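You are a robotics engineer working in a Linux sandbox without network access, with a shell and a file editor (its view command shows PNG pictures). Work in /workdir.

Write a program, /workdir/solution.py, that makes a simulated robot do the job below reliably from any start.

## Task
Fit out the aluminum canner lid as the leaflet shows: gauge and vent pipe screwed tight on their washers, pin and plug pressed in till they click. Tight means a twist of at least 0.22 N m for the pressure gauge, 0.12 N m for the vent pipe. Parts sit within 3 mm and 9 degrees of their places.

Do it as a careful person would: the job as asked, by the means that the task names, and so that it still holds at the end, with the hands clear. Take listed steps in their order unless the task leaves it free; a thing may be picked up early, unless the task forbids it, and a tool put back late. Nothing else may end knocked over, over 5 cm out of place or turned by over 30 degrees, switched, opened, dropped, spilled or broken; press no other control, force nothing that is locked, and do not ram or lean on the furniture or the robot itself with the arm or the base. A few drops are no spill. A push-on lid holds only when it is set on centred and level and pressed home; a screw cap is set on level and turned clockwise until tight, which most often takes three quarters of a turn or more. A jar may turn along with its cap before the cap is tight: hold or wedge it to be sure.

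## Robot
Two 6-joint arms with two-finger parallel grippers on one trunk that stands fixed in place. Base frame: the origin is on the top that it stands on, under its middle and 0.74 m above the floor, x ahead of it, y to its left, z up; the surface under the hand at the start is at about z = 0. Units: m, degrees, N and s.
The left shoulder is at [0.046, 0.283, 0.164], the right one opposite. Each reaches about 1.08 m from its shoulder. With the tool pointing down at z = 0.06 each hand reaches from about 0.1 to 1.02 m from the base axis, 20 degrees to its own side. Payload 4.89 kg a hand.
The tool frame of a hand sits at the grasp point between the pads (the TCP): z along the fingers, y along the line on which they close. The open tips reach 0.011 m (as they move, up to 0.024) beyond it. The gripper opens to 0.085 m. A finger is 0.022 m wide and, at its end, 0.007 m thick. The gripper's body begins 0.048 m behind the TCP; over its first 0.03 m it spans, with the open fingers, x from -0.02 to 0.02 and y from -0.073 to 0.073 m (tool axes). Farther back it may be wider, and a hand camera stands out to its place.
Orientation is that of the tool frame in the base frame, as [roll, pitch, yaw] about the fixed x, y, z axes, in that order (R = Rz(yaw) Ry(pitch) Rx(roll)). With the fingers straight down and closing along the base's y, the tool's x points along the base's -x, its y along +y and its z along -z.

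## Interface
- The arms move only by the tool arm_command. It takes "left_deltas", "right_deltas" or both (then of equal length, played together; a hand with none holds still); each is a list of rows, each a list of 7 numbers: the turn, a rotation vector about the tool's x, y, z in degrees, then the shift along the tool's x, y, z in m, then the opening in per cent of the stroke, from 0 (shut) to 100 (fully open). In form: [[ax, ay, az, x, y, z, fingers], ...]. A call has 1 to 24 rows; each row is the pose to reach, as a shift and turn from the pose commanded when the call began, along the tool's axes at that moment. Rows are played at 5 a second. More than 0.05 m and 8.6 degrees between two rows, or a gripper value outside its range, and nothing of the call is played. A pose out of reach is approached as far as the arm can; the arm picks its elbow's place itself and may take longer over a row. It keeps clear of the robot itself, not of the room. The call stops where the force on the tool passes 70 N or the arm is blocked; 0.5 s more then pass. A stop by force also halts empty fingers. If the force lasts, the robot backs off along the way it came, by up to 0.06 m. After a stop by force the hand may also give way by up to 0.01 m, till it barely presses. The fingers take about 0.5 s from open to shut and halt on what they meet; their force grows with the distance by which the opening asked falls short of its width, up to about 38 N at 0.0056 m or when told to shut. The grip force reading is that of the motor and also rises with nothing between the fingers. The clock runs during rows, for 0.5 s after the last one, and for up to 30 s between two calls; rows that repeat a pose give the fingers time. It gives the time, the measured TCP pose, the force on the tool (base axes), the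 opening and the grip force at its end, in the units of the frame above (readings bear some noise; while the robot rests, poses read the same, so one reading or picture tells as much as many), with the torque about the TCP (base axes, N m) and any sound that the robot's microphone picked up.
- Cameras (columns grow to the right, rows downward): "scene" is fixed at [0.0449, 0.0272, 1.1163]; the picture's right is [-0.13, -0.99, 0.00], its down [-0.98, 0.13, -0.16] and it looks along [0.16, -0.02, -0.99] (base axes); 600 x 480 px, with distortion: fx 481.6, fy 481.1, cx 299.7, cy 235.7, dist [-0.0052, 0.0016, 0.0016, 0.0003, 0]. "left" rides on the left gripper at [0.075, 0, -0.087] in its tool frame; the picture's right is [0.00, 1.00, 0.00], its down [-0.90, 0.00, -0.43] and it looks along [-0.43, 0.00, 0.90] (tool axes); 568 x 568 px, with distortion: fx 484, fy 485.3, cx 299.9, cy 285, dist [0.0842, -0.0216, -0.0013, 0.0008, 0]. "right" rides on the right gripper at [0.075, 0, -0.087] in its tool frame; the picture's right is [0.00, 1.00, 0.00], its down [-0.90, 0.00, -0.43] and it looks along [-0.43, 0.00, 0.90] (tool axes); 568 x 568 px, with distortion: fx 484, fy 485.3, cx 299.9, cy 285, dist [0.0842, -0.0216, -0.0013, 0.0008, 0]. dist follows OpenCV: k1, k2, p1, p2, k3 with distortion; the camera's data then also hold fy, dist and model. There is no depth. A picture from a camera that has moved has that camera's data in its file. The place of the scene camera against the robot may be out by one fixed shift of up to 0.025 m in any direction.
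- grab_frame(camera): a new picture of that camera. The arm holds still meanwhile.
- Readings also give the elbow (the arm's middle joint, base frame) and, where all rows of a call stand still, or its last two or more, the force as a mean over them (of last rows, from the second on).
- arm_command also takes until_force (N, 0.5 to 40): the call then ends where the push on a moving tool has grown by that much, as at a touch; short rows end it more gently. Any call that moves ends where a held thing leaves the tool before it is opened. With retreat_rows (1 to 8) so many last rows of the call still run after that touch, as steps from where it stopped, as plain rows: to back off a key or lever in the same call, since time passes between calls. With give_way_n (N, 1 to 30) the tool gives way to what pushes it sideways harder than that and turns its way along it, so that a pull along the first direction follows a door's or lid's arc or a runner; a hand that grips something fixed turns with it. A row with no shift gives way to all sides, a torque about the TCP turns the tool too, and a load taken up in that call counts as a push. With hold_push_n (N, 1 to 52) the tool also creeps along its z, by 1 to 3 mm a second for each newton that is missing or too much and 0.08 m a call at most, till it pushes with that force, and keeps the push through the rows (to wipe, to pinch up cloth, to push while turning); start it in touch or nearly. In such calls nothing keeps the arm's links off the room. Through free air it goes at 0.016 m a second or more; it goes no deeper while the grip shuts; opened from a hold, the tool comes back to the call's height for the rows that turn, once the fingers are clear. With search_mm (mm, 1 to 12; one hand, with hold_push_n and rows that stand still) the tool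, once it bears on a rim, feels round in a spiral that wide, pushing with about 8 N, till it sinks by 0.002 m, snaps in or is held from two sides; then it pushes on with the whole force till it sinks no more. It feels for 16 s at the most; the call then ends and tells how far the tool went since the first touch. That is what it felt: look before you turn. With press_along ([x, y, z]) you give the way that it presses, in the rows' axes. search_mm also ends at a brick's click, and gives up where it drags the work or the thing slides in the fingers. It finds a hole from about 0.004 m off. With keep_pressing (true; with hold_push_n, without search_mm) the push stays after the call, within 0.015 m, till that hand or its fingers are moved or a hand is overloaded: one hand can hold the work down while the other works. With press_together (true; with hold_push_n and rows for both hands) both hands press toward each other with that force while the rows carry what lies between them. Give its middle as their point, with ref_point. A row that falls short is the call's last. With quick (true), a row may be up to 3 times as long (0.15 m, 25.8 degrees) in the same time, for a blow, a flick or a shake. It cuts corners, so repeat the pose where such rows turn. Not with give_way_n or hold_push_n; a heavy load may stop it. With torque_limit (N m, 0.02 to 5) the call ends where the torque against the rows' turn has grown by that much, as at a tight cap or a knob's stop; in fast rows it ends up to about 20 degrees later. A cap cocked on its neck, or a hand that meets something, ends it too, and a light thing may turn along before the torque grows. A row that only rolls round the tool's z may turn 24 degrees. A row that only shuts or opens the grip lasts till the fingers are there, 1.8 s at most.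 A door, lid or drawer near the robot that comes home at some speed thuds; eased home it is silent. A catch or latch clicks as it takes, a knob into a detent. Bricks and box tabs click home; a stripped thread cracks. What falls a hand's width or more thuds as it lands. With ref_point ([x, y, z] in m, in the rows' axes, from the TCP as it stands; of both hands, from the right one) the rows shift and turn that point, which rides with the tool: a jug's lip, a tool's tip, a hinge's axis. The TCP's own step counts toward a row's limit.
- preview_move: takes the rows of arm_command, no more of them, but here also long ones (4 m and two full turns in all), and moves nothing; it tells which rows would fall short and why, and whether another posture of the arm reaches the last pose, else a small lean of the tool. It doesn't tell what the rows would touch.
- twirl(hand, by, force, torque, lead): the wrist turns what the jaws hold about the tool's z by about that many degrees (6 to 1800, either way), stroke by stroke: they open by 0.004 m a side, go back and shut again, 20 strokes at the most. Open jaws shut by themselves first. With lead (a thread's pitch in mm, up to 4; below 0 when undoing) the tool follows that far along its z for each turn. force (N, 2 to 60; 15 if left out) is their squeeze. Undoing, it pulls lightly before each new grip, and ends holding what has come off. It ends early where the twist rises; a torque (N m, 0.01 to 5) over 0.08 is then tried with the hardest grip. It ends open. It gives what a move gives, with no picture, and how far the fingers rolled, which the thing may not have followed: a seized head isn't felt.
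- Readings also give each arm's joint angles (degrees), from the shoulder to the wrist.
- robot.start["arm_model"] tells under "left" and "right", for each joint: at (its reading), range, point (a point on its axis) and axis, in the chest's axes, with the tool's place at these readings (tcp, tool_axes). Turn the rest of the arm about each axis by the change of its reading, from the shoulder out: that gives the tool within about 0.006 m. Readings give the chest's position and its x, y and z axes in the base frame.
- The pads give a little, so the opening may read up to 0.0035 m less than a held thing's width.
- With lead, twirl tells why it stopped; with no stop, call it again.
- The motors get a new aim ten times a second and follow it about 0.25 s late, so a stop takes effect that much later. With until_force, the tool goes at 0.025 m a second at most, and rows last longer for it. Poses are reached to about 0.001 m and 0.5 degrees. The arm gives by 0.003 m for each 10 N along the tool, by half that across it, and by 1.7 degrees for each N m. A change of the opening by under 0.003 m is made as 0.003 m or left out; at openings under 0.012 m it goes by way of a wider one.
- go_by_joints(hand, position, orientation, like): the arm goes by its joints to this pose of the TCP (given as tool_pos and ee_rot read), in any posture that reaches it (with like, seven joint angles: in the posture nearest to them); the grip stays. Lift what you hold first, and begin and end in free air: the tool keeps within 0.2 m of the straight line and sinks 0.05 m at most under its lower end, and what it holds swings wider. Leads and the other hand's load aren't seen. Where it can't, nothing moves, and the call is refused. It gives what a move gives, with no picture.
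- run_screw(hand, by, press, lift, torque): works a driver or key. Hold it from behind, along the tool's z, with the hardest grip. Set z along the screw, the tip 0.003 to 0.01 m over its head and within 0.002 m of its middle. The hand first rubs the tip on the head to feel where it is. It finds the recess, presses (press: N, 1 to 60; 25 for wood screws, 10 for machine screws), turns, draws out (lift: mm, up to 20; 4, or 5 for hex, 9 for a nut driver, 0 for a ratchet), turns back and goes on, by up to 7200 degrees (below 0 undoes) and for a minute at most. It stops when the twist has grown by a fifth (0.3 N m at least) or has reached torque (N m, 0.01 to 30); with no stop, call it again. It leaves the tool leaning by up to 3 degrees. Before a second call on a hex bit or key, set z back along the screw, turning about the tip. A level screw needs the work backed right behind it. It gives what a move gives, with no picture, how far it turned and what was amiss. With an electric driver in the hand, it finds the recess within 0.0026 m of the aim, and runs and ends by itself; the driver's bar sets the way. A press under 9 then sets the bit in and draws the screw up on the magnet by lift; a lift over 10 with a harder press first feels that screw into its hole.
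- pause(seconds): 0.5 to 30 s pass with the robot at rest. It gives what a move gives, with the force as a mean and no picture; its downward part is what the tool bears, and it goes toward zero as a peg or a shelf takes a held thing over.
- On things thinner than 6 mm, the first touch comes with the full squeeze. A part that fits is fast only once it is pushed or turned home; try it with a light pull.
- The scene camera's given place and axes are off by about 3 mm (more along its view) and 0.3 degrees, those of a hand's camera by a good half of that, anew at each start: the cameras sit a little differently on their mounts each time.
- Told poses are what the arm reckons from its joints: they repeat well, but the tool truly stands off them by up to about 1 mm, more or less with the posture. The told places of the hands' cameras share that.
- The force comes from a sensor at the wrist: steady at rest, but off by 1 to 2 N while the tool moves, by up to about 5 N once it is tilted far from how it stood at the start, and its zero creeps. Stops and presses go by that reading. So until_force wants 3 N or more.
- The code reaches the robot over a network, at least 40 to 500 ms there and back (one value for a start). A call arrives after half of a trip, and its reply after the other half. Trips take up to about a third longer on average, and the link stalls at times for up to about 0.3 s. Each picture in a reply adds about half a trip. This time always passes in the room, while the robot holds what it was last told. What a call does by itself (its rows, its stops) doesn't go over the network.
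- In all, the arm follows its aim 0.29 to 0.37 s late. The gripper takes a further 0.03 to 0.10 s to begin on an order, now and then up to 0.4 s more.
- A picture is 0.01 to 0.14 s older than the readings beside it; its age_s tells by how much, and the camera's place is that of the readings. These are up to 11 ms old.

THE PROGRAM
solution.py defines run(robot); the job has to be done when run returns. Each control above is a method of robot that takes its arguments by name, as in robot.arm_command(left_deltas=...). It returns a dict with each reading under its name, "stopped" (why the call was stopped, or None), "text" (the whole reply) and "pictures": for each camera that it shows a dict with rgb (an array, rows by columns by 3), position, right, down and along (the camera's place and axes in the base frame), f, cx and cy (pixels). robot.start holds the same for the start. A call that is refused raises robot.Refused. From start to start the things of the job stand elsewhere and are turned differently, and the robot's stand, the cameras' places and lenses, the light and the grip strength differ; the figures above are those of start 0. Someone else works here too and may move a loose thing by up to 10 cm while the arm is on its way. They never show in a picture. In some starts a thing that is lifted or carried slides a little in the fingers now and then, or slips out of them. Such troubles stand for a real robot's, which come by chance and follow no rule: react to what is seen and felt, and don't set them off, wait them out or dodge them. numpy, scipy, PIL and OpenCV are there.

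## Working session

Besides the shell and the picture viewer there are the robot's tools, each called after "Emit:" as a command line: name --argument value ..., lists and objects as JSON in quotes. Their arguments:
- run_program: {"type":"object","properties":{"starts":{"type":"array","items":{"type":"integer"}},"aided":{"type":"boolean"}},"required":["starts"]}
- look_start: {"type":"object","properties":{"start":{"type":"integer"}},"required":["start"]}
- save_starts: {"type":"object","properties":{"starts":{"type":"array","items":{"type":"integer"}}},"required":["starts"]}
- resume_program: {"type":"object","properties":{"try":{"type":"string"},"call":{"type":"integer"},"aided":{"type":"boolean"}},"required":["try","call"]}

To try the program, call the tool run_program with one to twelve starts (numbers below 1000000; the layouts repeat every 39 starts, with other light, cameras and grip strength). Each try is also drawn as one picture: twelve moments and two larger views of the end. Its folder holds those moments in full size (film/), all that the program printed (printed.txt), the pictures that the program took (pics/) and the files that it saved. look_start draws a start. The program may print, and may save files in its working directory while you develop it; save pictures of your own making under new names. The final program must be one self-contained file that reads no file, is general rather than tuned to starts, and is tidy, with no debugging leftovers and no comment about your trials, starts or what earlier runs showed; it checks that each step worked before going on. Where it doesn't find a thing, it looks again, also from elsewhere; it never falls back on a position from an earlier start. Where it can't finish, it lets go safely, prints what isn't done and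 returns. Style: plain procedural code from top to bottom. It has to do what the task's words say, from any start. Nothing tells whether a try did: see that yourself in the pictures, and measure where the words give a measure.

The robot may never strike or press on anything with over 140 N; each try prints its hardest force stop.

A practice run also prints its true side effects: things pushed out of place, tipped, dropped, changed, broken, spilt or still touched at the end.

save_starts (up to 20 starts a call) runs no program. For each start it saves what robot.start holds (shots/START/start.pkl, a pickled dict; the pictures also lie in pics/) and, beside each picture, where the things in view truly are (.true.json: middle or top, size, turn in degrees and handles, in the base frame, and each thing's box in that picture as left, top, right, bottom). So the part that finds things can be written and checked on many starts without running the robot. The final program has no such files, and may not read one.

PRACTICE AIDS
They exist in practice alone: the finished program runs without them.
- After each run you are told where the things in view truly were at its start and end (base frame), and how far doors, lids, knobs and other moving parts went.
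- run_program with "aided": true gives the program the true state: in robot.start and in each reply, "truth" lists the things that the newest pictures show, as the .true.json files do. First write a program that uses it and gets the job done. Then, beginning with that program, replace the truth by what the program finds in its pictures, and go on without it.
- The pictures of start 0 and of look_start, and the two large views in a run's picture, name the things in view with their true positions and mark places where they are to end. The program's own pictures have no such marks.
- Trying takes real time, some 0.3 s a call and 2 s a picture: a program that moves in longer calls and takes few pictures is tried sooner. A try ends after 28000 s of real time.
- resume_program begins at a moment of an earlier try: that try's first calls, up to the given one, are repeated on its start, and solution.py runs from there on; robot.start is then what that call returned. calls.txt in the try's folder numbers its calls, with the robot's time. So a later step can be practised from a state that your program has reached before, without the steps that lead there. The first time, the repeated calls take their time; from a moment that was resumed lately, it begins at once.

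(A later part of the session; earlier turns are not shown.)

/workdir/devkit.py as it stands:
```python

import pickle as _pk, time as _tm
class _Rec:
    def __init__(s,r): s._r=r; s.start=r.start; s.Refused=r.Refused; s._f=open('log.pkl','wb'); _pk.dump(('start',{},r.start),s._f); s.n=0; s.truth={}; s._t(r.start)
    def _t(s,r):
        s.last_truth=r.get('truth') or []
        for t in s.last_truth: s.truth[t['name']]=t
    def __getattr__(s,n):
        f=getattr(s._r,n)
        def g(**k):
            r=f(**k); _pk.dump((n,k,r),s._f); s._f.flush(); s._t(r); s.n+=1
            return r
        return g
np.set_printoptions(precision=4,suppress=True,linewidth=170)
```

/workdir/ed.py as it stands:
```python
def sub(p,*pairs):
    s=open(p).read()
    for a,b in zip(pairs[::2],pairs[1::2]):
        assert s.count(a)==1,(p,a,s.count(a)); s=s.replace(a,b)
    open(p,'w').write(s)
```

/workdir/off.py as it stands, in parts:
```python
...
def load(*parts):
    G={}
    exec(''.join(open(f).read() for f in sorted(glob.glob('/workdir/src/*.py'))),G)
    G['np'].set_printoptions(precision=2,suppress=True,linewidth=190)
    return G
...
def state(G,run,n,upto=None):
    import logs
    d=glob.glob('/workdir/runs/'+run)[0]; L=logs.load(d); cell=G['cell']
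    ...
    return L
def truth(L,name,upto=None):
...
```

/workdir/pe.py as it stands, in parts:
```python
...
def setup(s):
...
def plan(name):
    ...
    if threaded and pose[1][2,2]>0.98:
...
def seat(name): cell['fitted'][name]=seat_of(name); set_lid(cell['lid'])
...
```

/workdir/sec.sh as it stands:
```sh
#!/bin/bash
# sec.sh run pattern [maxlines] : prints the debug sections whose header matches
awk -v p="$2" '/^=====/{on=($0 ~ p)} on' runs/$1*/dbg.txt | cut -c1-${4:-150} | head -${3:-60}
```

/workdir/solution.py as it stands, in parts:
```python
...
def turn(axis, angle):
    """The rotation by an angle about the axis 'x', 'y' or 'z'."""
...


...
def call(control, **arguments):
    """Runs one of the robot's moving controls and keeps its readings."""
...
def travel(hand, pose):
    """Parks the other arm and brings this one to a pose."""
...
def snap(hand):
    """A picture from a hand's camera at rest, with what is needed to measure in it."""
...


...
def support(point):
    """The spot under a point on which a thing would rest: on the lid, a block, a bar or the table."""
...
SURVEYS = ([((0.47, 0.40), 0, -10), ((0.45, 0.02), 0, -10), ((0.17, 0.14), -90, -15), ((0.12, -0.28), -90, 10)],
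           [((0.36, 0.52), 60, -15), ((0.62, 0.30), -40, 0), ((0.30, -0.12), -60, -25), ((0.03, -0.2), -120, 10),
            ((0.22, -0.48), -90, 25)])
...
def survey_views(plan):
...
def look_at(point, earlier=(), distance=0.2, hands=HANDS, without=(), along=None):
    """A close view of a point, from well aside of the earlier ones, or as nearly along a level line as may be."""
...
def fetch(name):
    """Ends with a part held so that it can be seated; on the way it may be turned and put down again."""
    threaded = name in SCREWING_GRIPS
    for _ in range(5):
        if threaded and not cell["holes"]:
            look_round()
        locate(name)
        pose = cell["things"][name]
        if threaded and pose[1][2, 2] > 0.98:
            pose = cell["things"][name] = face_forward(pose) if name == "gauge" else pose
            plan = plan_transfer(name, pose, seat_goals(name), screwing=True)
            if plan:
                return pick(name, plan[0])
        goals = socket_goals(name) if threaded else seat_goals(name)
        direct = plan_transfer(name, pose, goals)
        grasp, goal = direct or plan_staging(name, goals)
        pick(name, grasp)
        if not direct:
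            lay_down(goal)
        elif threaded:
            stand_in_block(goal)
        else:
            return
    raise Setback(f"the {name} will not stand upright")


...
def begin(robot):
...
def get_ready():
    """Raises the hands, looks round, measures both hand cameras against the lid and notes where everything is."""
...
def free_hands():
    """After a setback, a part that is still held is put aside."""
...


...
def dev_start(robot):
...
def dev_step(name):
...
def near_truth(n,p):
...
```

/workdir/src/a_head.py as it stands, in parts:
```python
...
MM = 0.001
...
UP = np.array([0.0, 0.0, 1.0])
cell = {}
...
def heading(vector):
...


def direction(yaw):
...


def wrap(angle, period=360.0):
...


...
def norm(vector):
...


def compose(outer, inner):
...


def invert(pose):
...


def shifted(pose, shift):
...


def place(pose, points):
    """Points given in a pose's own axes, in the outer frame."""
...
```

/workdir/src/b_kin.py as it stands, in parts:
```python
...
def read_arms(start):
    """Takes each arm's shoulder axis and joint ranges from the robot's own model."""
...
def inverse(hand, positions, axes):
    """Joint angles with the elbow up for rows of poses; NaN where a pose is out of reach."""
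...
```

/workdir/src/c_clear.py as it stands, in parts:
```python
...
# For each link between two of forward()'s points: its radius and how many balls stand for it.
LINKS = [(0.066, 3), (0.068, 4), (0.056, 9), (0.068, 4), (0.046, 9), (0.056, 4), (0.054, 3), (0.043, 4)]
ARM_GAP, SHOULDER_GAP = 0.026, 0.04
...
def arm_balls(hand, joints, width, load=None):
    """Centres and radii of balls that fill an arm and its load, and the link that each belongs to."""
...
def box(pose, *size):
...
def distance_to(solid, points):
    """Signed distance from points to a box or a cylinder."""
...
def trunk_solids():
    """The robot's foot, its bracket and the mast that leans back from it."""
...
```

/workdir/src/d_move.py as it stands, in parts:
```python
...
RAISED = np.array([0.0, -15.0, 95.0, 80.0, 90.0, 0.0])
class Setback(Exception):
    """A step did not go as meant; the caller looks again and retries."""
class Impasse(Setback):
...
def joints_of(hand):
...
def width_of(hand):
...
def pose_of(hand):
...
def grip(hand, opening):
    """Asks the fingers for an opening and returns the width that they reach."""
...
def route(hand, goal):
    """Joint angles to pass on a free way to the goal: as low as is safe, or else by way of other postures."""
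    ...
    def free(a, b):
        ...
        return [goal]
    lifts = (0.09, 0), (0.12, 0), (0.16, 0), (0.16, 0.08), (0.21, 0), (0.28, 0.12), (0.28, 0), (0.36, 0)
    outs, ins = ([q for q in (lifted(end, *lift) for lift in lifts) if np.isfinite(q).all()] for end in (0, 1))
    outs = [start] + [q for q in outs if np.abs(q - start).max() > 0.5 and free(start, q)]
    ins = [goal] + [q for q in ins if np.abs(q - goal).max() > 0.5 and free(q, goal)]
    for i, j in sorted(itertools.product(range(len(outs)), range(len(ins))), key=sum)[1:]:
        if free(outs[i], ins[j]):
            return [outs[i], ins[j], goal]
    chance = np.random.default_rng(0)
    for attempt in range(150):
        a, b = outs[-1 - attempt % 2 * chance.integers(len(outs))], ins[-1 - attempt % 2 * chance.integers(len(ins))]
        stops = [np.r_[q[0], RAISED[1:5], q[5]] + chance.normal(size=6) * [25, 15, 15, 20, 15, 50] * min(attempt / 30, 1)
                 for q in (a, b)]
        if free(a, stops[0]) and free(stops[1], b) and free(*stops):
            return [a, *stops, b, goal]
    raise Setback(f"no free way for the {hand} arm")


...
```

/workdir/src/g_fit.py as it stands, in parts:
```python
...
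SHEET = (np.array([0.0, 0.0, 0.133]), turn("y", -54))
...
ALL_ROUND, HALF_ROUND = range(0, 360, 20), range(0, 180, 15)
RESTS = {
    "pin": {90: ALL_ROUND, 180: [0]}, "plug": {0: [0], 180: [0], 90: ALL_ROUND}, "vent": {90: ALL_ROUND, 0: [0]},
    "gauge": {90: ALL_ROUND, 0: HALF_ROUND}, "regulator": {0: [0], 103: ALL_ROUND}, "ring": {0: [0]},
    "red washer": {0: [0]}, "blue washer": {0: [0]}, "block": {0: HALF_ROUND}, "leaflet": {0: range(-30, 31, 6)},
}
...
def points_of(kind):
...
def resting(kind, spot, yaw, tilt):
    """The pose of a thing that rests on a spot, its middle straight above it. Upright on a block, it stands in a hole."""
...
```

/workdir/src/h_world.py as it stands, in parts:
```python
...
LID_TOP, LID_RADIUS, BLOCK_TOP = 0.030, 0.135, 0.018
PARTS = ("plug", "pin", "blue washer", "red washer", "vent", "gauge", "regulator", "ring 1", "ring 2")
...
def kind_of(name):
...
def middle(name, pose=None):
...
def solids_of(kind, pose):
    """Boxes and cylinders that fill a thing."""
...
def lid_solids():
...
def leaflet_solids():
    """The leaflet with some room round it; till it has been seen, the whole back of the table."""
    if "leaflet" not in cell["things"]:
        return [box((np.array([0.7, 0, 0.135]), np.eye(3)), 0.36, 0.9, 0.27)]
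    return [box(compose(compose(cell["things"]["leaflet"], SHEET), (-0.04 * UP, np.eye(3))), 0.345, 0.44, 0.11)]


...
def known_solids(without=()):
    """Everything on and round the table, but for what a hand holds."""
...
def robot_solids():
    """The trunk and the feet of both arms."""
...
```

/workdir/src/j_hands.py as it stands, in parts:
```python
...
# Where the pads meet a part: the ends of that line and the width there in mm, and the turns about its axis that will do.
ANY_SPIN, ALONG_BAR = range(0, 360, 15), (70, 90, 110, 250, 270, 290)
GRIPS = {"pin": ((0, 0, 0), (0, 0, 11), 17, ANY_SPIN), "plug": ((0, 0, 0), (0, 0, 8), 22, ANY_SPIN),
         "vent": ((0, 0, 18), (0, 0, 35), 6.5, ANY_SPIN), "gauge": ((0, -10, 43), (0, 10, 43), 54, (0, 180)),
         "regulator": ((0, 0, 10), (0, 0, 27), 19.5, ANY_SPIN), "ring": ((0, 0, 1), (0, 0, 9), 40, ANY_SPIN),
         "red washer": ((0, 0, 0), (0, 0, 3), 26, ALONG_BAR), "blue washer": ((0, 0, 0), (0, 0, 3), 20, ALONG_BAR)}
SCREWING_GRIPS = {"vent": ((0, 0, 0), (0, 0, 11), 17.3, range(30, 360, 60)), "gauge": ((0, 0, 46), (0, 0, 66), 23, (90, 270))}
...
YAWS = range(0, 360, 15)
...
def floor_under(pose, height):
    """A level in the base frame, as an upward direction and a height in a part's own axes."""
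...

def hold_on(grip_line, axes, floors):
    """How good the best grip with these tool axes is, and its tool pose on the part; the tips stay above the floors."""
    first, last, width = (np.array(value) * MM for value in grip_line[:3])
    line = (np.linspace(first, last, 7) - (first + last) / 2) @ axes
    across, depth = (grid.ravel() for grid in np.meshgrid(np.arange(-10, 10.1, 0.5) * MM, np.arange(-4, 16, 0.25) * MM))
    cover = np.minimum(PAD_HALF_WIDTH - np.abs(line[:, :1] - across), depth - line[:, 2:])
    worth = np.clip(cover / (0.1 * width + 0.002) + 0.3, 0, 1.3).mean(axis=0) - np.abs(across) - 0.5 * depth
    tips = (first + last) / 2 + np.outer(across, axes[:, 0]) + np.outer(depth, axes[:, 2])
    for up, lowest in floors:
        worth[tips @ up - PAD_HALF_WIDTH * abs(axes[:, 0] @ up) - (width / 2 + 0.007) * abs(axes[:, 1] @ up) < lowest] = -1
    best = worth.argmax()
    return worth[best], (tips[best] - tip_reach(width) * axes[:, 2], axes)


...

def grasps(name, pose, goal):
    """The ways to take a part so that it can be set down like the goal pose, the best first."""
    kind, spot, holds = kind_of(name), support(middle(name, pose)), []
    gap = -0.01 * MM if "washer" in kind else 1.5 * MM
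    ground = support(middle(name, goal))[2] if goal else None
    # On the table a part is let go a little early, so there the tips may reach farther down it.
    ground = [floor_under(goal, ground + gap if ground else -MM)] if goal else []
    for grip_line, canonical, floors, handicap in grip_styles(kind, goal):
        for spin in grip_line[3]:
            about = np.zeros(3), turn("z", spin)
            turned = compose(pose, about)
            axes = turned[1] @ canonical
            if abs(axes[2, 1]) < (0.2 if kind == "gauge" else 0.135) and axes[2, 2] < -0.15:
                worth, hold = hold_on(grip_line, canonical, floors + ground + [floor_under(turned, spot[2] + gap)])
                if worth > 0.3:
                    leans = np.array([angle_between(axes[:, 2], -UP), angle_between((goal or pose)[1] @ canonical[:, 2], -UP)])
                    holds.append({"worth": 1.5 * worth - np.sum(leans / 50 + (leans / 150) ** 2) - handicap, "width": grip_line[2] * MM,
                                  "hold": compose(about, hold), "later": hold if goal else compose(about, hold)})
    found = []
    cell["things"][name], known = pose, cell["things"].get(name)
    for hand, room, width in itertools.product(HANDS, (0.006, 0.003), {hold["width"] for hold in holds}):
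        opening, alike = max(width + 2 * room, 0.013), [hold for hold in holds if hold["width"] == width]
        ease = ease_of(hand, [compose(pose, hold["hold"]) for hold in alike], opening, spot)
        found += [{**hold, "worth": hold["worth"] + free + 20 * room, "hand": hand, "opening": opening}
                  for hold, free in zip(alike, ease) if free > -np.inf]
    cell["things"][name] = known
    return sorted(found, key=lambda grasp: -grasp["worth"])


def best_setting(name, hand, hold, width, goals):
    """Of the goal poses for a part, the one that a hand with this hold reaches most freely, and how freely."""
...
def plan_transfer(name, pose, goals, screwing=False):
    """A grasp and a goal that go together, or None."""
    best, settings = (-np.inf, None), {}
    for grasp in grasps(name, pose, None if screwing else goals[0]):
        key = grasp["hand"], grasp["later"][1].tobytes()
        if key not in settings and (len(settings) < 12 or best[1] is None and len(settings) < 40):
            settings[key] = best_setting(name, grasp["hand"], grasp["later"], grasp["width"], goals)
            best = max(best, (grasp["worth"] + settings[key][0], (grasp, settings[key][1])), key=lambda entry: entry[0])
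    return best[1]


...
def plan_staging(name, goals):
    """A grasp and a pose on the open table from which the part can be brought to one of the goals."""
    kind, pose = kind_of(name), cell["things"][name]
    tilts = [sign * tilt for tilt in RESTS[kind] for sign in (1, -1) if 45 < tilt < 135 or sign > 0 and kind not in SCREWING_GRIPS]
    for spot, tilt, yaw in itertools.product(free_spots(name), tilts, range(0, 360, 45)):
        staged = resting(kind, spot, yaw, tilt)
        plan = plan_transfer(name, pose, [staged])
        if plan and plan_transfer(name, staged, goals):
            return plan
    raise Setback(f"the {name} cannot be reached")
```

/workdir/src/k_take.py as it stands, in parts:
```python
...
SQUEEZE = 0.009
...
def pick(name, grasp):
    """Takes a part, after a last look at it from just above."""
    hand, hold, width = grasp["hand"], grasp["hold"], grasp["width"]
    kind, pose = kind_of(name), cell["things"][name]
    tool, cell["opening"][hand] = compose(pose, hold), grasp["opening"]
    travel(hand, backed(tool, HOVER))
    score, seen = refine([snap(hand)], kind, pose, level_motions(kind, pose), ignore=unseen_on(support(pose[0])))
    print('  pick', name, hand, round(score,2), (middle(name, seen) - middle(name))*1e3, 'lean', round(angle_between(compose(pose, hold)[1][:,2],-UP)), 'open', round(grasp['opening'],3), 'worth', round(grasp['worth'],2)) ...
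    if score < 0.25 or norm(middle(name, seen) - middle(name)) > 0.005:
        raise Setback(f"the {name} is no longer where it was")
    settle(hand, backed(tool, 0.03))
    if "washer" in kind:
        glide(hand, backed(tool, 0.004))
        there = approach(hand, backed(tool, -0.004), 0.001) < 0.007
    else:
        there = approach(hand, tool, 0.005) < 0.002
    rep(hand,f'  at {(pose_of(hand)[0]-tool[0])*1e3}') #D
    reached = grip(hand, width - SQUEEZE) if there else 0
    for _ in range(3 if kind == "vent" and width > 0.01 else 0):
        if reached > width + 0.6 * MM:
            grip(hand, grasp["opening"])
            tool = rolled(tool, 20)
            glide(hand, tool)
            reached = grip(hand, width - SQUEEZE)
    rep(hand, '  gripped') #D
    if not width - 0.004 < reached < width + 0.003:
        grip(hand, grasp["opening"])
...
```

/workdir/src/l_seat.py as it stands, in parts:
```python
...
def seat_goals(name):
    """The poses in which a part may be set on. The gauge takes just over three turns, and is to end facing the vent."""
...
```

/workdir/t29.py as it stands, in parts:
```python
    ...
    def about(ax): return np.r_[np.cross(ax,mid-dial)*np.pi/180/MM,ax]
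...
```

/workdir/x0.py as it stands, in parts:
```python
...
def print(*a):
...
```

```bash
cd /workdir && cat > t30.py <<'E'
import off,numpy as np,cv2,logs,glob,re,pickle
G=off.load(); globals().update({k:v for k,v in G.items() if not k.startswith('__')})
out=[]
for d in sorted(glob.glob('runs/0*_*')):
    try: L=logs.load(d)
    except Exception: continue
    if 'arm_model' not in L[0][2]: continue
    read_arms(L[0][2])
    for i,(n,k,r) in enumerate(L):
        if n!='arm_command': continue
        cell['now']=r; h='left' if 'left_deltas' in k else 'right'
        bad=re.findall(r"would meet [^;]*",r['text'])
        out.append((d[5:],i,h,joints_of(h),width_of(h),pose_of(h),bad[:1]))
pickle.dump((cell['base'],out),open('postures.pkl','wb'))
seen=set()
for d,i,h,q,w,p,bad in out:
    if (bad or (q[0]>72 and p[0][2]<0.06)) and (d,i//20,bool(bad)) not in seen and len(seen)<40:
        seen.add((d,i//20,bool(bad))); c,rad,l=arm_balls(h,q,w); c=c[0]
        print(d,i,h,q.round(),(p[0]*1e3).round(),[int(min((distance_to(s,c[l==a])-rad[l==a]).min() for s in trunk_solids())*1e3) for a in range(2,9)],bad)
E
python3 t30.py | cut -c1-190
```

```text
007_start29 86 left [-54.  -7. 160. 171.  66. -49.] [421. 520.  59.] [273, 297, 336, 414, 416, 524, 520] ["would meet the robot's body"]
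007_start29 174 right [-53.  -6. 160. 172.  67. -49.] [ 421. -520.   58.] [271, 298, 339, 412, 414, 522, 520] ["would meet the robot's body"]
013_start1 42 right [-39. -55. 133.  77.  90.  -9.] [ 248. -400.  250.] [25, 13, 178, 344, 346, 438, 382] ["would meet the robot's body"]
029_start3 381 left [ -31.  -54.  154.   99.   90. -166.] [250. 377. 107.] [72, 60, 226, 314, 316, 368, 343] ["would meet the robot's body"]
031_start16 234 right [ 81.  26. 100. 108. 100. -28.] [ 48. 116.  56.] [139, 127, 116, 37, 39, 92, 51] []
031_start17 410 right [ 78.  34.  94. 138.  91.   3.] [ 76. 280.  54.] [92, 80, 140, 89, 91, 192, 128] []
032_start12 112 left [ 76.  40.  92.  69. 132. -19.] [194. -13.  57.] [62, 50, 147, 110, 112, 60, 24] []
032_start12 120 left [ 76.  41.  92.  69. 132. -19.] [194. -13.  53.] [59, 47, 145, 109, 111, 59, 24] []
032_start13 278 right [ 76.  29. 108. 157.  94.  11.] [108. 237.  53.] [118, 106, 129, 30, 32, 132, 82] []
032_start13 280 right [ 75.  33. 107. 160.  94.  10.] [111. 246.  24.] [97, 85, 111, 36, 38, 139, 90] []
032_start16 390 right [ 81.  34.  93. 135.  96.  35.] [ 64. 273.  55.] [92, 80, 121, 80, 82, 185, 137] []
032_start16 391 right [ 80.  35.  93. 136.  96.  35.] [ 65. 275.  44.] [85, 73, 121, 82, 84, 184, 137] ["would meet the robot's body"]
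032_start16 403 right [ 81.  34.  93. 135.  96.  35.] [ 63. 273.  56.] [92, 80, 121, 80, 82, 185, 138] []
032_start16 404 right [ 80.  35.  93. 137.  96.  35.] [ 65. 275.  41.] [84, 72, 120, 81, 83, 182, 136] ["would meet the robot's body"]
032_start2 301 right [ 72.  35. 112. 176.  81. -16.] [100. 259.  24.] [93, 81, 103, 28, 30, 119, 97] []
032_start23 72 left [ 75.  38.  87. 125.  90.  15.] [ 110. -271.   35.] [76, 64, 165, 137, 139, 208, 144] []
032_start23 116 left [ 79.  42.  88.  71. 139. -25.] [202. -62.  60.] [50, 38, 129, 115, 117, 86, 45] []
032_start23 120 left [ 79.  42.  88.  71. 139. -25.] [202. -62.  56.] [47, 35, 129, 116, 118, 87, 46] []
```

```bash
cd /workdir && python3 - <<'E'
from ed import sub
sub('src/c_clear.py','LINKS = [(0.066, 3),','LINKS = [(0.071, 5),')
sub('src/g_fit.py','"plug": {0: [0], 180: [0], 90: ALL_ROUND}, "vent": {90: ALL_ROUND, 0: [0]},\n    "gauge"','"plug": {0: [0], 180: [0], 90: ALL_ROUND, 54: ALL_ROUND},\n    "vent": {90: ALL_ROUND, 0: [0]}, "gauge"')
sub('src/d_move.py','''    chance = np.random.default_rng(0)
    for attempt in range(150):
        a, b = outs[-1 - attempt % 2 * chance.integers(len(outs))], ins[-1 - attempt % 2 * chance.integers(len(ins))]
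        stops = [np.r_[q[0], RAISED[1:5], q[5]] + chance.normal(size=6) * [25, 15, 15, 20, 15, 50] * min(attempt / 30, 1)
                 for q in (a, b)]
        if free(a, stops[0]) and free(stops[1], b) and free(*stops):
            return [a, *stops, b, goal]
    raise Setback''','''    # Ways grow from both ends toward raised postures, more and more at random, till two of them can be joined.
    chance, trees = np.random.default_rng(0), ([[q] for q in outs], [[q] for q in ins])
    for attempt in range(900):
        side, spread = attempt % 2, min(attempt / 60, 1.5)
        way = trees[side][-1 if attempt < 2 else chance.integers(len(trees[side]))]
        stop = np.r_[way[-1][0], RAISED[1:5], way[-1][5]] + chance.normal(size=6) * [25, 15, 15, 20, 15, 50] * spread
        stop = stop if attempt < 60 else way[-1] + (stop - way[-1]) * chance.uniform(size=6)
        if free(way[-1], stop):
            trees[side].append(way + [stop])
            other = min(trees[1 - side], key=lambda other: norm(other[-1] - RAISED) + norm(other[-1] - stop))
            if free(stop, other[-1]):
                return (way + [stop] + other[::-1])[::1 - 2 * side] + [goal]
    cell["blocked"][hand].append(goal)
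    raise Setback''')
sub('src/j_hands.py','''            best = max(best, (grasp["worth"] + settings[key][0], (grasp, settings[key][1])), key=lambda entry: entry[0])
    return best[1]
''','''            worth, goal = grasp["worth"] + settings[key][0], settings[key][1]
            best = max(best, (worth, ({**grasp, "worth": worth}, goal)), key=lambda entry: entry[0])
    return best[1]
''','''    kind, pose = kind_of(name), cell["things"][name]
    tilts = [sign * tilt for tilt in RESTS[kind] for sign in (1, -1) if 45 < tilt < 135 or''','''    kind, pose, best = kind_of(name), cell["things"][name], (-np.inf, None)
    tilts = [sign * tilt for tilt in RESTS[kind] for sign in (1, -1) if 45 < tilt < 135 or''','''        if plan and plan_transfer(name, staged, goals):
            return plan
    raise Setback(f"the {name} cannot be reached")''','''        sequel = plan and plan_transfer(name, staged, goals)
        if sequel:
            best = max(best, (sequel[0]["worth"], plan), key=lambda entry: entry[0])
        if best[0] > 0.4:
            break
    if best[1] is None:
        raise Setback(f"the {name} cannot be reached")
    return best[1]''')
sub('src/k_take.py','''    reached = grip(hand, width - SQUEEZE) if there else 0
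''','''    if "out of reach" in cell["now"]["text"]:
        cell["blocked"][hand].append(joints_of(hand))
    reached = grip(hand, width - SQUEEZE) if there else 0
''')
E
cat > t30.py <<'E'
import off,numpy as np,time
G=off.load(); globals().update({k:v for k,v in G.items() if not k.startswith('__')})
L=off.state(G,'032_start9',125)
h=cell['holder']
ease,goal=best_setting('pin',h,invert(cell['in hand']),width_of(h),seat_goals('pin')); tool=compose(goal,invert(cell['in hand']))
for up in (0.05,0.033):
    q=inverse(h,*shifted(tool,up*UP))[0]; t=time.time()
    try: print(np.round(route(h,q)))
    except Setback as e: print(e)
    print(time.time()-t)
E
python3 t30.py; nproc; for r in "0 9" "10 19" "20 29" "30 38"; do python3 pe.py $(seq $r) > v/pe_${r% *}.txt & done; wait; cat v/pe_*.txt | grep -E "FAIL|STAGE" | sort -n | cut -c1-170
```

```text
[[  51.   43.   70.  128.   78.  -38.]
 [  44.  -17.   98.   80.   96.  -36.]
 [  35.   -8.   78.  119.   79.  -19.]
 [  26.  -14.  103.  107.   90.  -31.]
 [  81.  -23.  152.  205.  107. -126.]
 [  91.   35.  155.  224.  156. -126.]
 [  91.   35.  155.  224.  156. -126.]]
5.553463459014893
[[  51.   43.   70.  128.   78.  -38.]
 [  44.  -17.   98.   80.   96.  -36.]
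 [  35.   -8.   78.  119.   79.  -19.]
 [  26.  -14.  103.  107.   90.  -31.]
 [  81.  -21.  151.  189.  128. -120.]
 [  91.   40.  155.  228.  156. -126.]
 [  91.   40.  155.  228.  156. -126.]]
3.705303192138672
2
0 pg r10/10 | pn STAGE:l0/0 | br l0/0 | rr l0/0 | vt STAGE:l0/0 | ge STAGE:l40/40 | rr l0/0 | r1 r0/0 | r2 l0/0 21
2 pg l0/0 | pn STAGE:r45/15e | br l0/0 | rr l0/0 | vt l20/70 | ge r30/60 | rr l0/0 | r1 r0/0 | r2 r0/0 18
5 pg STAGE:l40/50 | pn r20/70 | br r0/0 | rr l0/0 | vt STAGE:l0/0 | ge r40/50 | rr l60/60 | r1 l0/0 | r2 r0/0 44
8 pg l0/0 | pn STAGE:r45/0e | br l0/0 | rr l0/0 | vt l20/70 | ge l40/50 | rr l0/0 | r1 l0/0 | r2 r0/0 17
9 pg l0/0 | pn STAGE:r0/0 | br l0/0 | rr l0/0 | vt STAGE:r0/0 | ge l20/76 | rr l10/10 | r1 r10/10 | r2 r0/0 43
10 pg r0/0 | pn r20/70 | br l10/10 | rr r0/0 | vt STAGE:l10/10 | ge l10/80 | rr r0/0 | r1 l0/0 | r2 l0/0 21
12 pg l0/0 | pn l20/70 | br l0/0 | rr l0/0 | vt STAGE:l40/40 | ge l10/80 | rr l0/0 | r1 r0/0 | r2 l0/0 19
13 pg l0/0 | pn STAGE:l30/30 | br l0/0 | rr l0/0 | vt STAGE:l30/0e | ge r20/70 | rr l10/10 | r1 l0/0 | r2 r0/0 20
14 pg l20/20 | pn r20/70 | br l0/0 | rr l0/0 | vt STAGE:l40/40 | ge up | rr l0/0 | r1 r0/0 | r2 r0/0 17
16 pg r10/10 | pn STAGE:l0/0 | br l0/0 | rr l0/0 | vt STAGE:l0/0e | ge r40/50 | rr l0/0 | r1 r0/0 | r2 r10/10 20
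17 pg l0/0 | pn r20/70 | br l0/0 | rr l0/0 | vt STAGE:l20/20 | ge r40/50 | rr r0/0 | r1 l0/0 | r2 r20/20 18
18 pg l0/0 | pn r20/70 | br l0/0 | rr r0/0 | vt l60/30 | ge STAGE:l50/50 | rr l0/0 | r1 l0/0 | r2 l0/0 22
22 pg STAGE:l40/50 | pn STAGE:r0/0 | br l0/0 | rr l0/0 | vt l20/70 | rr l40/40 | r1 l0/0 | r2 r0/0 27
23 pg l0/0 | pn l20/70 | br l0/0 | rr l0/0 | vt STAGE:r10/10 | ge r40/50 | rr l20/20 | r1 r0/0 | r2 r20/20 15
28 pg l0/0 | pn STAGE:r0/0 | br l0/0 | rr l0/0 | vt r20/70 | ge l40/52 | rr r0/0 | r1 l0/0 | r2 l0/0 21
32 pg STAGE:l30/60 | pn r20/70 | br r0/0 | rr r0/0 | vt l20/70 | ge up | rr r0/0 | r1 r0/0 | r2 l0/0 30
35 pg r10/10 | pn r20/70 | br l0/0 | rr l0/0 | vt STAGE:r15/30e | ge l30/60 | rr r0/0 | r1 r0/0 | r2 l0/0 21
37 pg STAGE:r40/50 | pn r20/70 | br l0/0 | rr l0/0 | rr l30/30 | r1 l0/0 | r2 r30/30 21
38 pg l0/0 | pn STAGE:l0/0e | br l0/0 | rr r0/0 | vt STAGE:l50/50 | ge l40/50 | rr l0/0 | r1 l0/0 | r2 r0/0 23
```

```bash
cd /workdir && cat > t30.py <<'E'
import off,numpy as np,cv2,logs
G=off.load(); globals().update({k:v for k,v in G.items() if not k.startswith('__')})
L=off.state(G,'032_start23',197,202)
print(off.truth(L,'leaflet')[-1],off.truth(L,'red washer')[-1],cell['things']['leaflet'][0],heading(cell['things']['leaflet'][1][:,0]))
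print([ (i,[t['centre'] for t in r.get('truth') or [] if t['name']=='red washer']) for i,(n,k,r) in enumerate(L) if 166<i<176])
ims=[np.array(r['pictures'][k['camera']]['rgb'])[...,::-1] for n,k,r in L[190:202] if n=='grab_frame'][-3:]
cv2.imwrite('v/a.png',cv2.resize(np.hstack(ims),None,fx=0.8,fy=0.8))
E
python3 t30.py; ./sec.sh 032_start23 "red" 30 170 | grep -v touch
```

```text
{'name': 'leaflet', 'centre': [0.663, -0.123, 0.133], 'size': [0.42, 0.193, 0.265], 'yaw': -90.0, 'tilt': 0, 'foot_top_z': [0.0, 0.265]} {'name': 'red washer', 'centre': [0.554, -0.071, 0.002], 'size': [0.026, 0.025, 0.003], 'yaw': -162.0, 'tilt': 0, 'foot_top_z': [0.0, 0.003]} [ 0.67 -0.12 -0.  ] -0.05505004237287671
[(167, [[0.373, -0.238, 0.028]]), (168, [[0.373, -0.238, 0.087]]), (169, [[0.549, -0.092, 0.013]]), (170, [[0.554, -0.071, 0.002]]), (171, [[0.554, -0.071, 0.002]]), (172, [[0.554, -0.071, 0.002]]), (173, [[0.554, -0.071, 0.002]]), (174, [[0.554, -0.071, 0.002]]), (175, [[0.554, -0.071, 0.002]])]
===== red washer # 154 t 369 wall 810 cpu 17
  inspect red washer 0.85 0.86 [373.7 -237.7 27.5] [-0.1 -0.1 -0.7] 0 0.0
      true-belief [-0.7 -0.3 0.5] tilt 0 0 yaw -75.0 0
  pick red washer left 0.85 [-0.4 -0.1 0.0] lean 0 open 0.038 worth 1.93
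      true-belief [-0.3 -0.1 0.5] tilt 0 0 yaw -75.0 15
  at [ 0.3 -0.4 -1.3] |#166 p [374.0 -238.1 48.5] F [0.4 -0.2 -0.2] Tz 0.01 w 37.9  {'head pan, tilt': [6.3, 69.0]}
  gripped |#167 p [373.9 -238.4 49.8] F [0.4 0.0 2.5] Tz 0.0 w 24.8  {'head pan, tilt': [6.3, 69.0]}
     inhand gripped (tool) [0.8 0.4 -0.5] tilt 0 0 z [26.0 29.0]
     inhand lifted (tool) [0.6 -0.4 0.6] tilt 0 0 z [86.0 89.0]
  peek [14.6 -13.6 30.0] 0
Setback with the red washer: the red washer has slipped out of the fingers.
===== red washer # 170 t 406 wall 878 cpu 19
  survey for red washer
  inspect red washer 0.8 0.8 [553.5 -70.8 1.5] [-0.0 -0.0 0.2] 0 0.0
      true-belief [0.5 -0.2 0.5] tilt 0 0 yaw -162.0 0
Setback with the red washer: the red washer cannot be reached.
===== red washer # 197 t 490 wall 1012 cpu 30
  inspect red washer 0.8 0.8 [553.5 -70.7 1.5] [-0.0 -0.0 -0.0] 0 0.0
      true-belief [0.5 -0.3 0.5] tilt 0 0 yaw -162.0 0
Setback with the red washer: the red washer cannot be reached.
```

View /workdir/v/a.png

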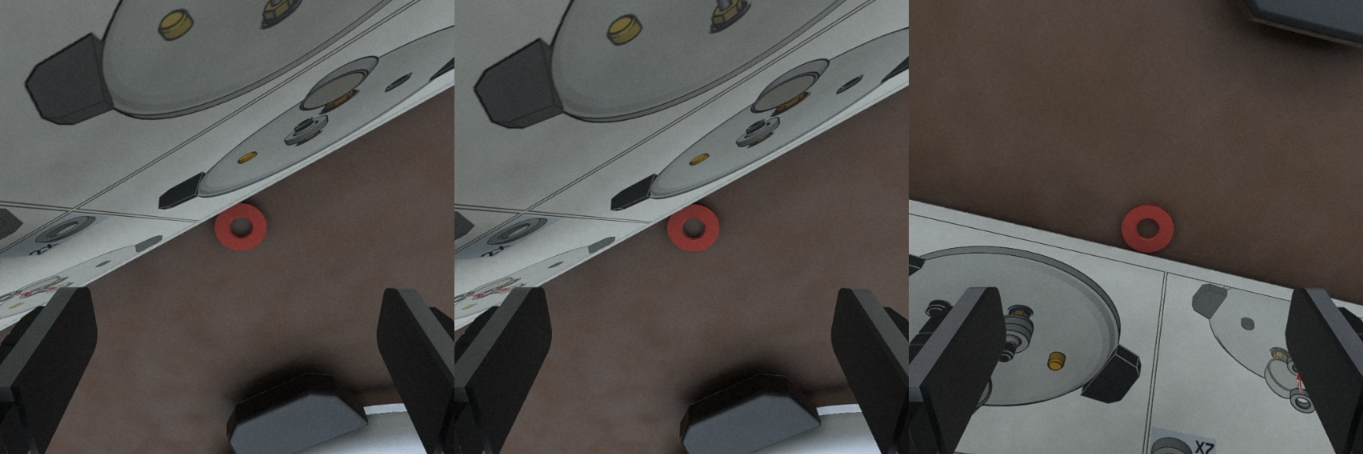

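```bash
cd /workdir && cat > t30.py <<'E'
import off,numpy as np,cv2,logs,glob,pickle,re
G=off.load(); globals().update({k:v for k,v in G.items() if not k.startswith('__')})
DB=pickle.load(open('db.pkl','rb'))
for d in sorted(glob.glob('runs/03[12]_*')):
    s=int(d.split('start')[1]); t=[t for t in DB[s] if t['name']=='leaflet'][0]; out=[]
    for f in sorted(glob.glob(d+'/state_*.pkl')):
        p=pickle.load(open(f,'rb'))['things'].get('leaflet')
        if p:
            e=tuple(np.r_[((p[0]-t['centre'])@p[1])[:2]*1e3,wrap(heading(p[1][:,0])-t['yaw']-90)].round().astype(int).tolist())
            if e not in out: out.append(e)
    print(s,t['size'],out,end=' | ')
E
python3 t30.py
```

```text
10 [0.42, 0.193, 0.265] [(6, -3, 0), (6, -1, 0)] | 11 [0.42, 0.193, 0.265] [(4, -1, 0)] | 12 [0.42, 0.193, 0.265] [(6, 35, 0)] | 13 [0.42, 0.193, 0.265] [(5, -22, -1)] | 16 [0.42, 0.193, 0.265] [(4, -1, 0)] | 17 [0.42, 0.193, 0.265] [(4, -3, 0)] | 2 [0.42, 0.193, 0.265] [(4, -2, 0)] | 3 [0.42, 0.193, 0.265] [(5, 0, -1)] | 32 [0.42, 0.193, 0.265] [(6, 2, -1)] | 5 [0.42, 0.193, 0.265] [(3, -1, 0), (5, -1, 0)] | 8 [0.42, 0.193, 0.265] [(5, -3, 0)] | 9 [0.42, 0.193, 0.265] [(6, -2, 0), (5, -2, 0)] | 12 [0.42, 0.193, 0.265] [(6, -6, 0)] | 13 [0.42, 0.193, 0.265] [(5, -28, -1)] | 15 [0.42, 0.193, 0.265] [(4, -1, -1)] | 16 [0.42, 0.193, 0.265] [(4, -2, 0)] | 18 [0.42, 0.193, 0.265] [(5, -1, 0)] | 2 [0.42, 0.193, 0.265] [(3, 1, 0), (4, -2, 0), (4, -3, 0)] | 23 [0.42, 0.193, 0.265] [(5, -1, 0), (4, -1, 0)] | 3 [0.42, 0.193, 0.265] [(5, -1, 0)] | 32 [0.42, 0.193, 0.265] [(5, 1, 0)] | 5 [0.42, 0.193, 0.265] [(2, -1, 1)] | 8 [0.42, 0.193, 0.265] [(4, -3, 0)] | 9 [0.42, 0.193, 0.265] [(6, -2, 0)] | 
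```

```bash
cd /workdir && python3 - <<'E'
from ed import sub
sub('src/h_world.py','''    return [box(compose(compose(cell["things"]["leaflet"], SHEET), (-0.04 * UP, np.eye(3))), 0.345, 0.44, 0.11)]
''','''    sheet = compose(cell["things"]["leaflet"], SHEET)
    return [box(compose(sheet, (np.array([0, 0, -0.044]), np.eye(3))), 0.345, 0.44, 0.1),
            box(compose(sheet, (np.array([0.03, 0, -0.04]), np.eye(3))), 0.285, 0.46, 0.11)]
''','"""The leaflet with some room round it; till','"""The leaflet with some room round it, least at its foot; till')
sub('src/j_hands.py','''def hold_on(''','''def walls_beside(name, pose):
    """The sides of what stands close to a part, in the same form as floors."""
    point, walls = middle(name, pose), []
    for solid in known_solids([name]):
        gap, *probes = distance_to(solid, point + np.vstack([np.zeros(3), MM * np.eye(3)]))
        away = (np.array(probes) - gap) / MM
        if 0 < gap < 0.02 and away[2] < 0.9:
            walls.append((away @ pose[1], away @ (point - pose[0]) - gap + 2 * MM))
    return walls


def hold_on(''','''def grasps(name, pose, goal):''','''def grasps(name, pose, goal, walls=()):''',
'''                worth, hold = hold_on(grip_line, canonical, floors + ground + [floor_under(turned, spot[2] + gap)])
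''','''                bounds = [floor_under(turned, spot[2] + gap)] + [(away @ about[1], level) for away, level in walls]
                worth, hold = hold_on(grip_line, canonical, floors + ground + bounds)
''','''    best, settings = (-np.inf, None), {}
    for grasp in grasps(name, pose, None if screwing else goals[0]):
''','''    best, settings, like = (-np.inf, None), {}, None if screwing else goals[0]
    for grasp in grasps(name, pose, like) or grasps(name, pose, like, walls_beside(name, pose)):
''')
sub('src/j_hands.py','''"red washer": ((0, 0, 0), (0, 0, 3), 26, ALONG_BAR), "blue washer": ((0, 0, 0), (0, 0, 3), 20, ALONG_BAR)}''','''"red washer": ((0, 0, 0), (0, 0, 3), 26, ANY_SPIN), "blue washer": ((0, 0, 0), (0, 0, 3), 20, ANY_SPIN)}''',
'''ANY_SPIN, ALONG_BAR = range(0, 360, 15), (70, 90, 110, 250, 270, 290)''','''ANY_SPIN, ALONG_BAR = range(0, 360, 15), (70, 90, 110, 250, 270, 290)''',
'''        for spin in grip_line[3]:
''','''        for spin in ALONG_BAR if "washer" in kind and BLOCK_TOP < spot[2] < LID_TOP else grip_line[3]:
''')
E
cat > t31.py <<'E'
from pe import *
rng=np.random.default_rng(int(sys.argv[1])); n=0; t0=time.time()
while time.time()-t0<300:
    s=rng.integers(39); setup(s); name=rng.choice(['plug','pin','vent','gauge','regulator','ring 1','red washer','blue washer'])
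    if name not in cell['things'] or not cell['holes']: continue
    for o in PARTS[:PARTS.index(name)]: seat(o)
    T=cell['things']; T['leaflet']=shifted(T['leaflet'],T['leaflet'][1][:,0]*0.0045)
    k=kind_of(name); wall=rng.choice(['leaflet','lid','block 1','block 2'])
    true={'leaflet':[box(compose(compose(T['leaflet'],SHEET),(np.array([0,0,-0.0464]),np.eye(3))),0.345,0.42,0.1)],'lid':lid_solids()}.get(wall) or solids_of('block',T[wall])
    c=np.r_[true[0][0][0][:2],0]; d=direction(rng.uniform(0,360)) if wall!='leaflet' else -T['leaflet'][1][:,0]
    if wall=='leaflet': c=c+T['leaflet'][1][:,1]*rng.uniform(-.2,.2)
    yaw,tilt=rng.uniform(0,360),rng.choice([t for t in RESTS[k] if not(k in('vent','gauge') and t==0) and not(k=='pin' and t==180)])
    for r in np.arange(0.3,0,-0.001):
        pose=resting(k,c+r*d,yaw,tilt); P=place(pose,points_of(k))
        if min(distance_to(so,P).min() for so in true)<0.001: break
    c=middle(name,pose); gap=min(distance_to(so,P).min() for so in known_solids([name,wall])[2 if wall=='lid' else 0:]+robot_solids() if wall!='leaflet' or so[1][1]<0.2 or so[1][1]>0.5)
    if gap<0.02 or c[0]<0.1 or abs(c[1])>0.55: continue
    T[name]=pose; n+=1
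    try: r=plan(name)
    except Setback: r='FAIL'
    print(r,s,name,wall,(c*1e3).round(),tilt,'axis/wall',round(wrap(heading(pose[1][:,2])-heading(d))),flush=True)
E
python3 t31.py 1 > v/1.txt & python3 t31.py 2 > v/2.txt; wait; cat v/1.txt v/2.txt | wc -l; grep -c FAIL v/1.txt v/2.txt; grep -h FAIL v/1.txt v/2.txt | sort -k3,3 | head -50
```

```text
201
v/1.txt:14
v/2.txt:12
FAIL 10 blue washer lid [ 119. -192.    2.] 0 axis/wall 165
FAIL 10 blue washer lid [183. -50.   2.] 0 axis/wall -139
FAIL 18 blue washer lid [ 449. -173.    1.] 0 axis/wall 61
FAIL 18 blue washer lid [ 482. -149.    2.] 0 axis/wall 45
FAIL 21 blue washer lid [453. -31.   2.] 0 axis/wall -58
FAIL 24 blue washer lid [425.  38.   2.] 0 axis/wall -33
FAIL 29 blue washer lid [219. -49.   2.] 0 axis/wall 162
FAIL 32 blue washer lid [ 211. -251.    2.] 0 axis/wall 144
FAIL 7 blue washer lid [341.  39.   2.] 0 axis/wall -83
FAIL 14 gauge leaflet [ 519. -200.   12.] 90 axis/wall -87
FAIL 3 pin block 1 [272. 288.   8.] 90 axis/wall 44
FAIL 30 pin leaflet [583. 169.   8.] 90 axis/wall 143
FAIL 38 pin leaflet [578.  67.   8.] 90 axis/wall -124
FAIL 7 pin leaflet [ 542. -180.    8.] 90 axis/wall 142
FAIL 17 plug leaflet [ 480. -113.   10.] 180 axis/wall 142
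FAIL 30 plug block 1 [379. 241.  10.] 180 axis/wall 82
FAIL 32 plug leaflet [ 557. -163.   10.] 54 axis/wall -84
FAIL 34 plug block 1 [313. 158.  10.] 180 axis/wall -124
FAIL 35 plug block 1 [341. 242.  10.] 54 axis/wall 98
FAIL 7 plug leaflet [ 543. -294.   11.] 90 axis/wall 46
FAIL 25 red washer lid [ 553. -250.    2.] 0 axis/wall 40
FAIL 10 regulator leaflet [576. -93.  14.] 103 axis/wall 109
FAIL 24 regulator lid [187.  49.  14.] 103 axis/wall 106
FAIL 32 regulator lid [312. -13.  14.] 103 axis/wall -84
FAIL 32 vent leaflet [547. -78.   9.] 90 axis/wall 118
FAIL 7 vent leaflet [ 544. -240.    9.] 90 axis/wall 113
```

```bash
cd /workdir && grep -n "walls" src/j_hands.py && python3 - <<'E'
from ed import sub
sub('src/j_hands.py','def walls_beside(name, pose):\n    """The sides of what stands close to a part, in the same form as floors."""','def walls_beside(name, pose, room):\n    """The sides of what stands close to a part, with some room before them, in the same form as floors."""',
'- gap + 2 * MM))','- gap + room))',
'''    for grasp in grasps(name, pose, like) or grasps(name, pose, like, walls_beside(name, pose)):
''','''    for grasp in grasps(name, pose, like) or [grasp for room in (0.002, 0.006) if walls_beside(name, pose, room)
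                                              for grasp in grasps(name, pose, like, walls_beside(name, pose, room))]:
''')
E
sed -i 's/time.time()-t0<300/time.time()-t0<240/' t31.py; python3 t31.py 1 > v/1.txt & python3 t31.py 2 > v/2.txt; wait; cat v/1.txt v/2.txt | wc -l; grep -h FAIL v/1.txt v/2.txt | sort -k3,3 | head -30
```

```text
35:def walls_beside(name, pose):
37:    point, walls = middle(name, pose), []
42:            walls.append((away @ pose[1], away @ (point - pose[0]) - gap + 2 * MM))
43:    return walls
93:def grasps(name, pose, goal, walls=()):
106:                bounds = [floor_under(turned, spot[2] + gap)] + [(away @ about[1], level) for away, level in walls]
133:    for grasp in grasps(name, pose, like) or grasps(name, pose, like, walls_beside(name, pose)):
201
FAIL 24 blue washer lid [425.  38.   2.] 0 axis/wall -33
FAIL 32 blue washer lid [ 211. -251.    2.] 0 axis/wall 144
FAIL 14 gauge leaflet [ 519. -200.   12.] 90 axis/wall -87
FAIL 3 pin block 1 [272. 288.   8.] 90 axis/wall 44
FAIL 30 pin leaflet [583. 169.   8.] 90 axis/wall 143
FAIL 38 pin leaflet [578.  67.   8.] 90 axis/wall -124
FAIL 7 pin leaflet [ 542. -180.    8.] 90 axis/wall 142
FAIL 17 plug leaflet [ 480. -113.   10.] 180 axis/wall 142
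FAIL 30 plug block 1 [379. 241.  10.] 180 axis/wall 82
FAIL 32 plug leaflet [ 557. -163.   10.] 54 axis/wall -84
FAIL 34 plug block 1 [313. 158.  10.] 180 axis/wall -124
FAIL 35 plug block 1 [341. 242.  10.] 54 axis/wall 98
FAIL 7 plug leaflet [ 543. -294.   11.] 90 axis/wall 46
FAIL 10 regulator leaflet [576. -93.  14.] 103 axis/wall 109
FAIL 24 regulator lid [187.  49.  14.] 103 axis/wall 106
FAIL 32 regulator lid [312. -13.  14.] 103 axis/wall -84
FAIL 32 vent leaflet [547. -78.   9.] 90 axis/wall 118
FAIL 7 vent leaflet [ 544. -240.    9.] 90 axis/wall 113
```

```bash
cd /workdir && python3 - <<'E'
from ed import sub
sub('src/j_hands.py','''        sequel = plan and plan_transfer(name, staged, goals)
        if sequel:
            best = max(best, (sequel[0]["worth"], plan), key=lambda entry: entry[0])
''','''        if plan:
            sequel = plan_transfer(name, staged, goals)
            best = max(best, (sequel[0]["worth"] if sequel else plan[0]["worth"] - 20, plan), key=lambda entry: entry[0])
''','from which the part can be brought to one of the goals."""','from which, if may be, the part can be brought to one of the goals."""')
E
cat mk.sh; cat > x3.py <<'E'
def run(robot):
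    robot=dev_start(robot); begin(robot); get_ready(); dev_step('ready')
    rng=np.random.default_rng(int(abs(cell['lid'][0][0])*1e6))
    for name in ('gauge','ring 1','ring 2','regulator'):
        try:
            free_hands(); fetch(name); hand=cell['holder']
            for _ in range(30):
                spot=cell['lid'][0]+direction(rng.uniform(0,360))*rng.uniform(0.03,0.11)+UP*rng.uniform(0.07,0.13)
                ease,goal=best_setting(name,hand,invert(cell['in hand']),0.085,[(spot,turn('z',y)@turn('x',rng.uniform(-20,20))) for y in YAWS])
                if ease>0: break
            travel(hand,compose(goal,invert(cell['in hand']))); grip(hand,0.085); cell['held']=None
            call('pause',seconds=2); snap(hand); print('DROP',name,goal[0]*1e3,cell['lid'][0]*1e3)
            t=near_truth(name,goal[0]); print('  ->',t)
            cell['things'].pop(name)
            if t:
                c=np.array(t['centre']); cell['things'][name]=resting(kind_of(name),support(c),t['yaw'],90*(name=='gauge'))
                v=look_at(c,without=[name]); look_at(c,[v],without=[name]); print('  ->',near_truth(name,c))
        except Setback as e: print('Setback',name,e)
    dev_step('survey'); survey_views(SURVEYS[0]); dev_step('end')
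E
./mk.sh x3.py && python3 -c "import ast;ast.parse(open('/workdir/solution.py').read())"
```

```text
#!/bin/bash
# mk.sh script [rundir call]
cd /workdir; cat src/*.py devkit.py x0.py > solution.py
if [ -n "$2" ]; then echo "STATE='$(base64 -w0 $2/state_$3.pkl)'; N0=$3" >> solution.py; fi
cat $1 >> solution.py
```

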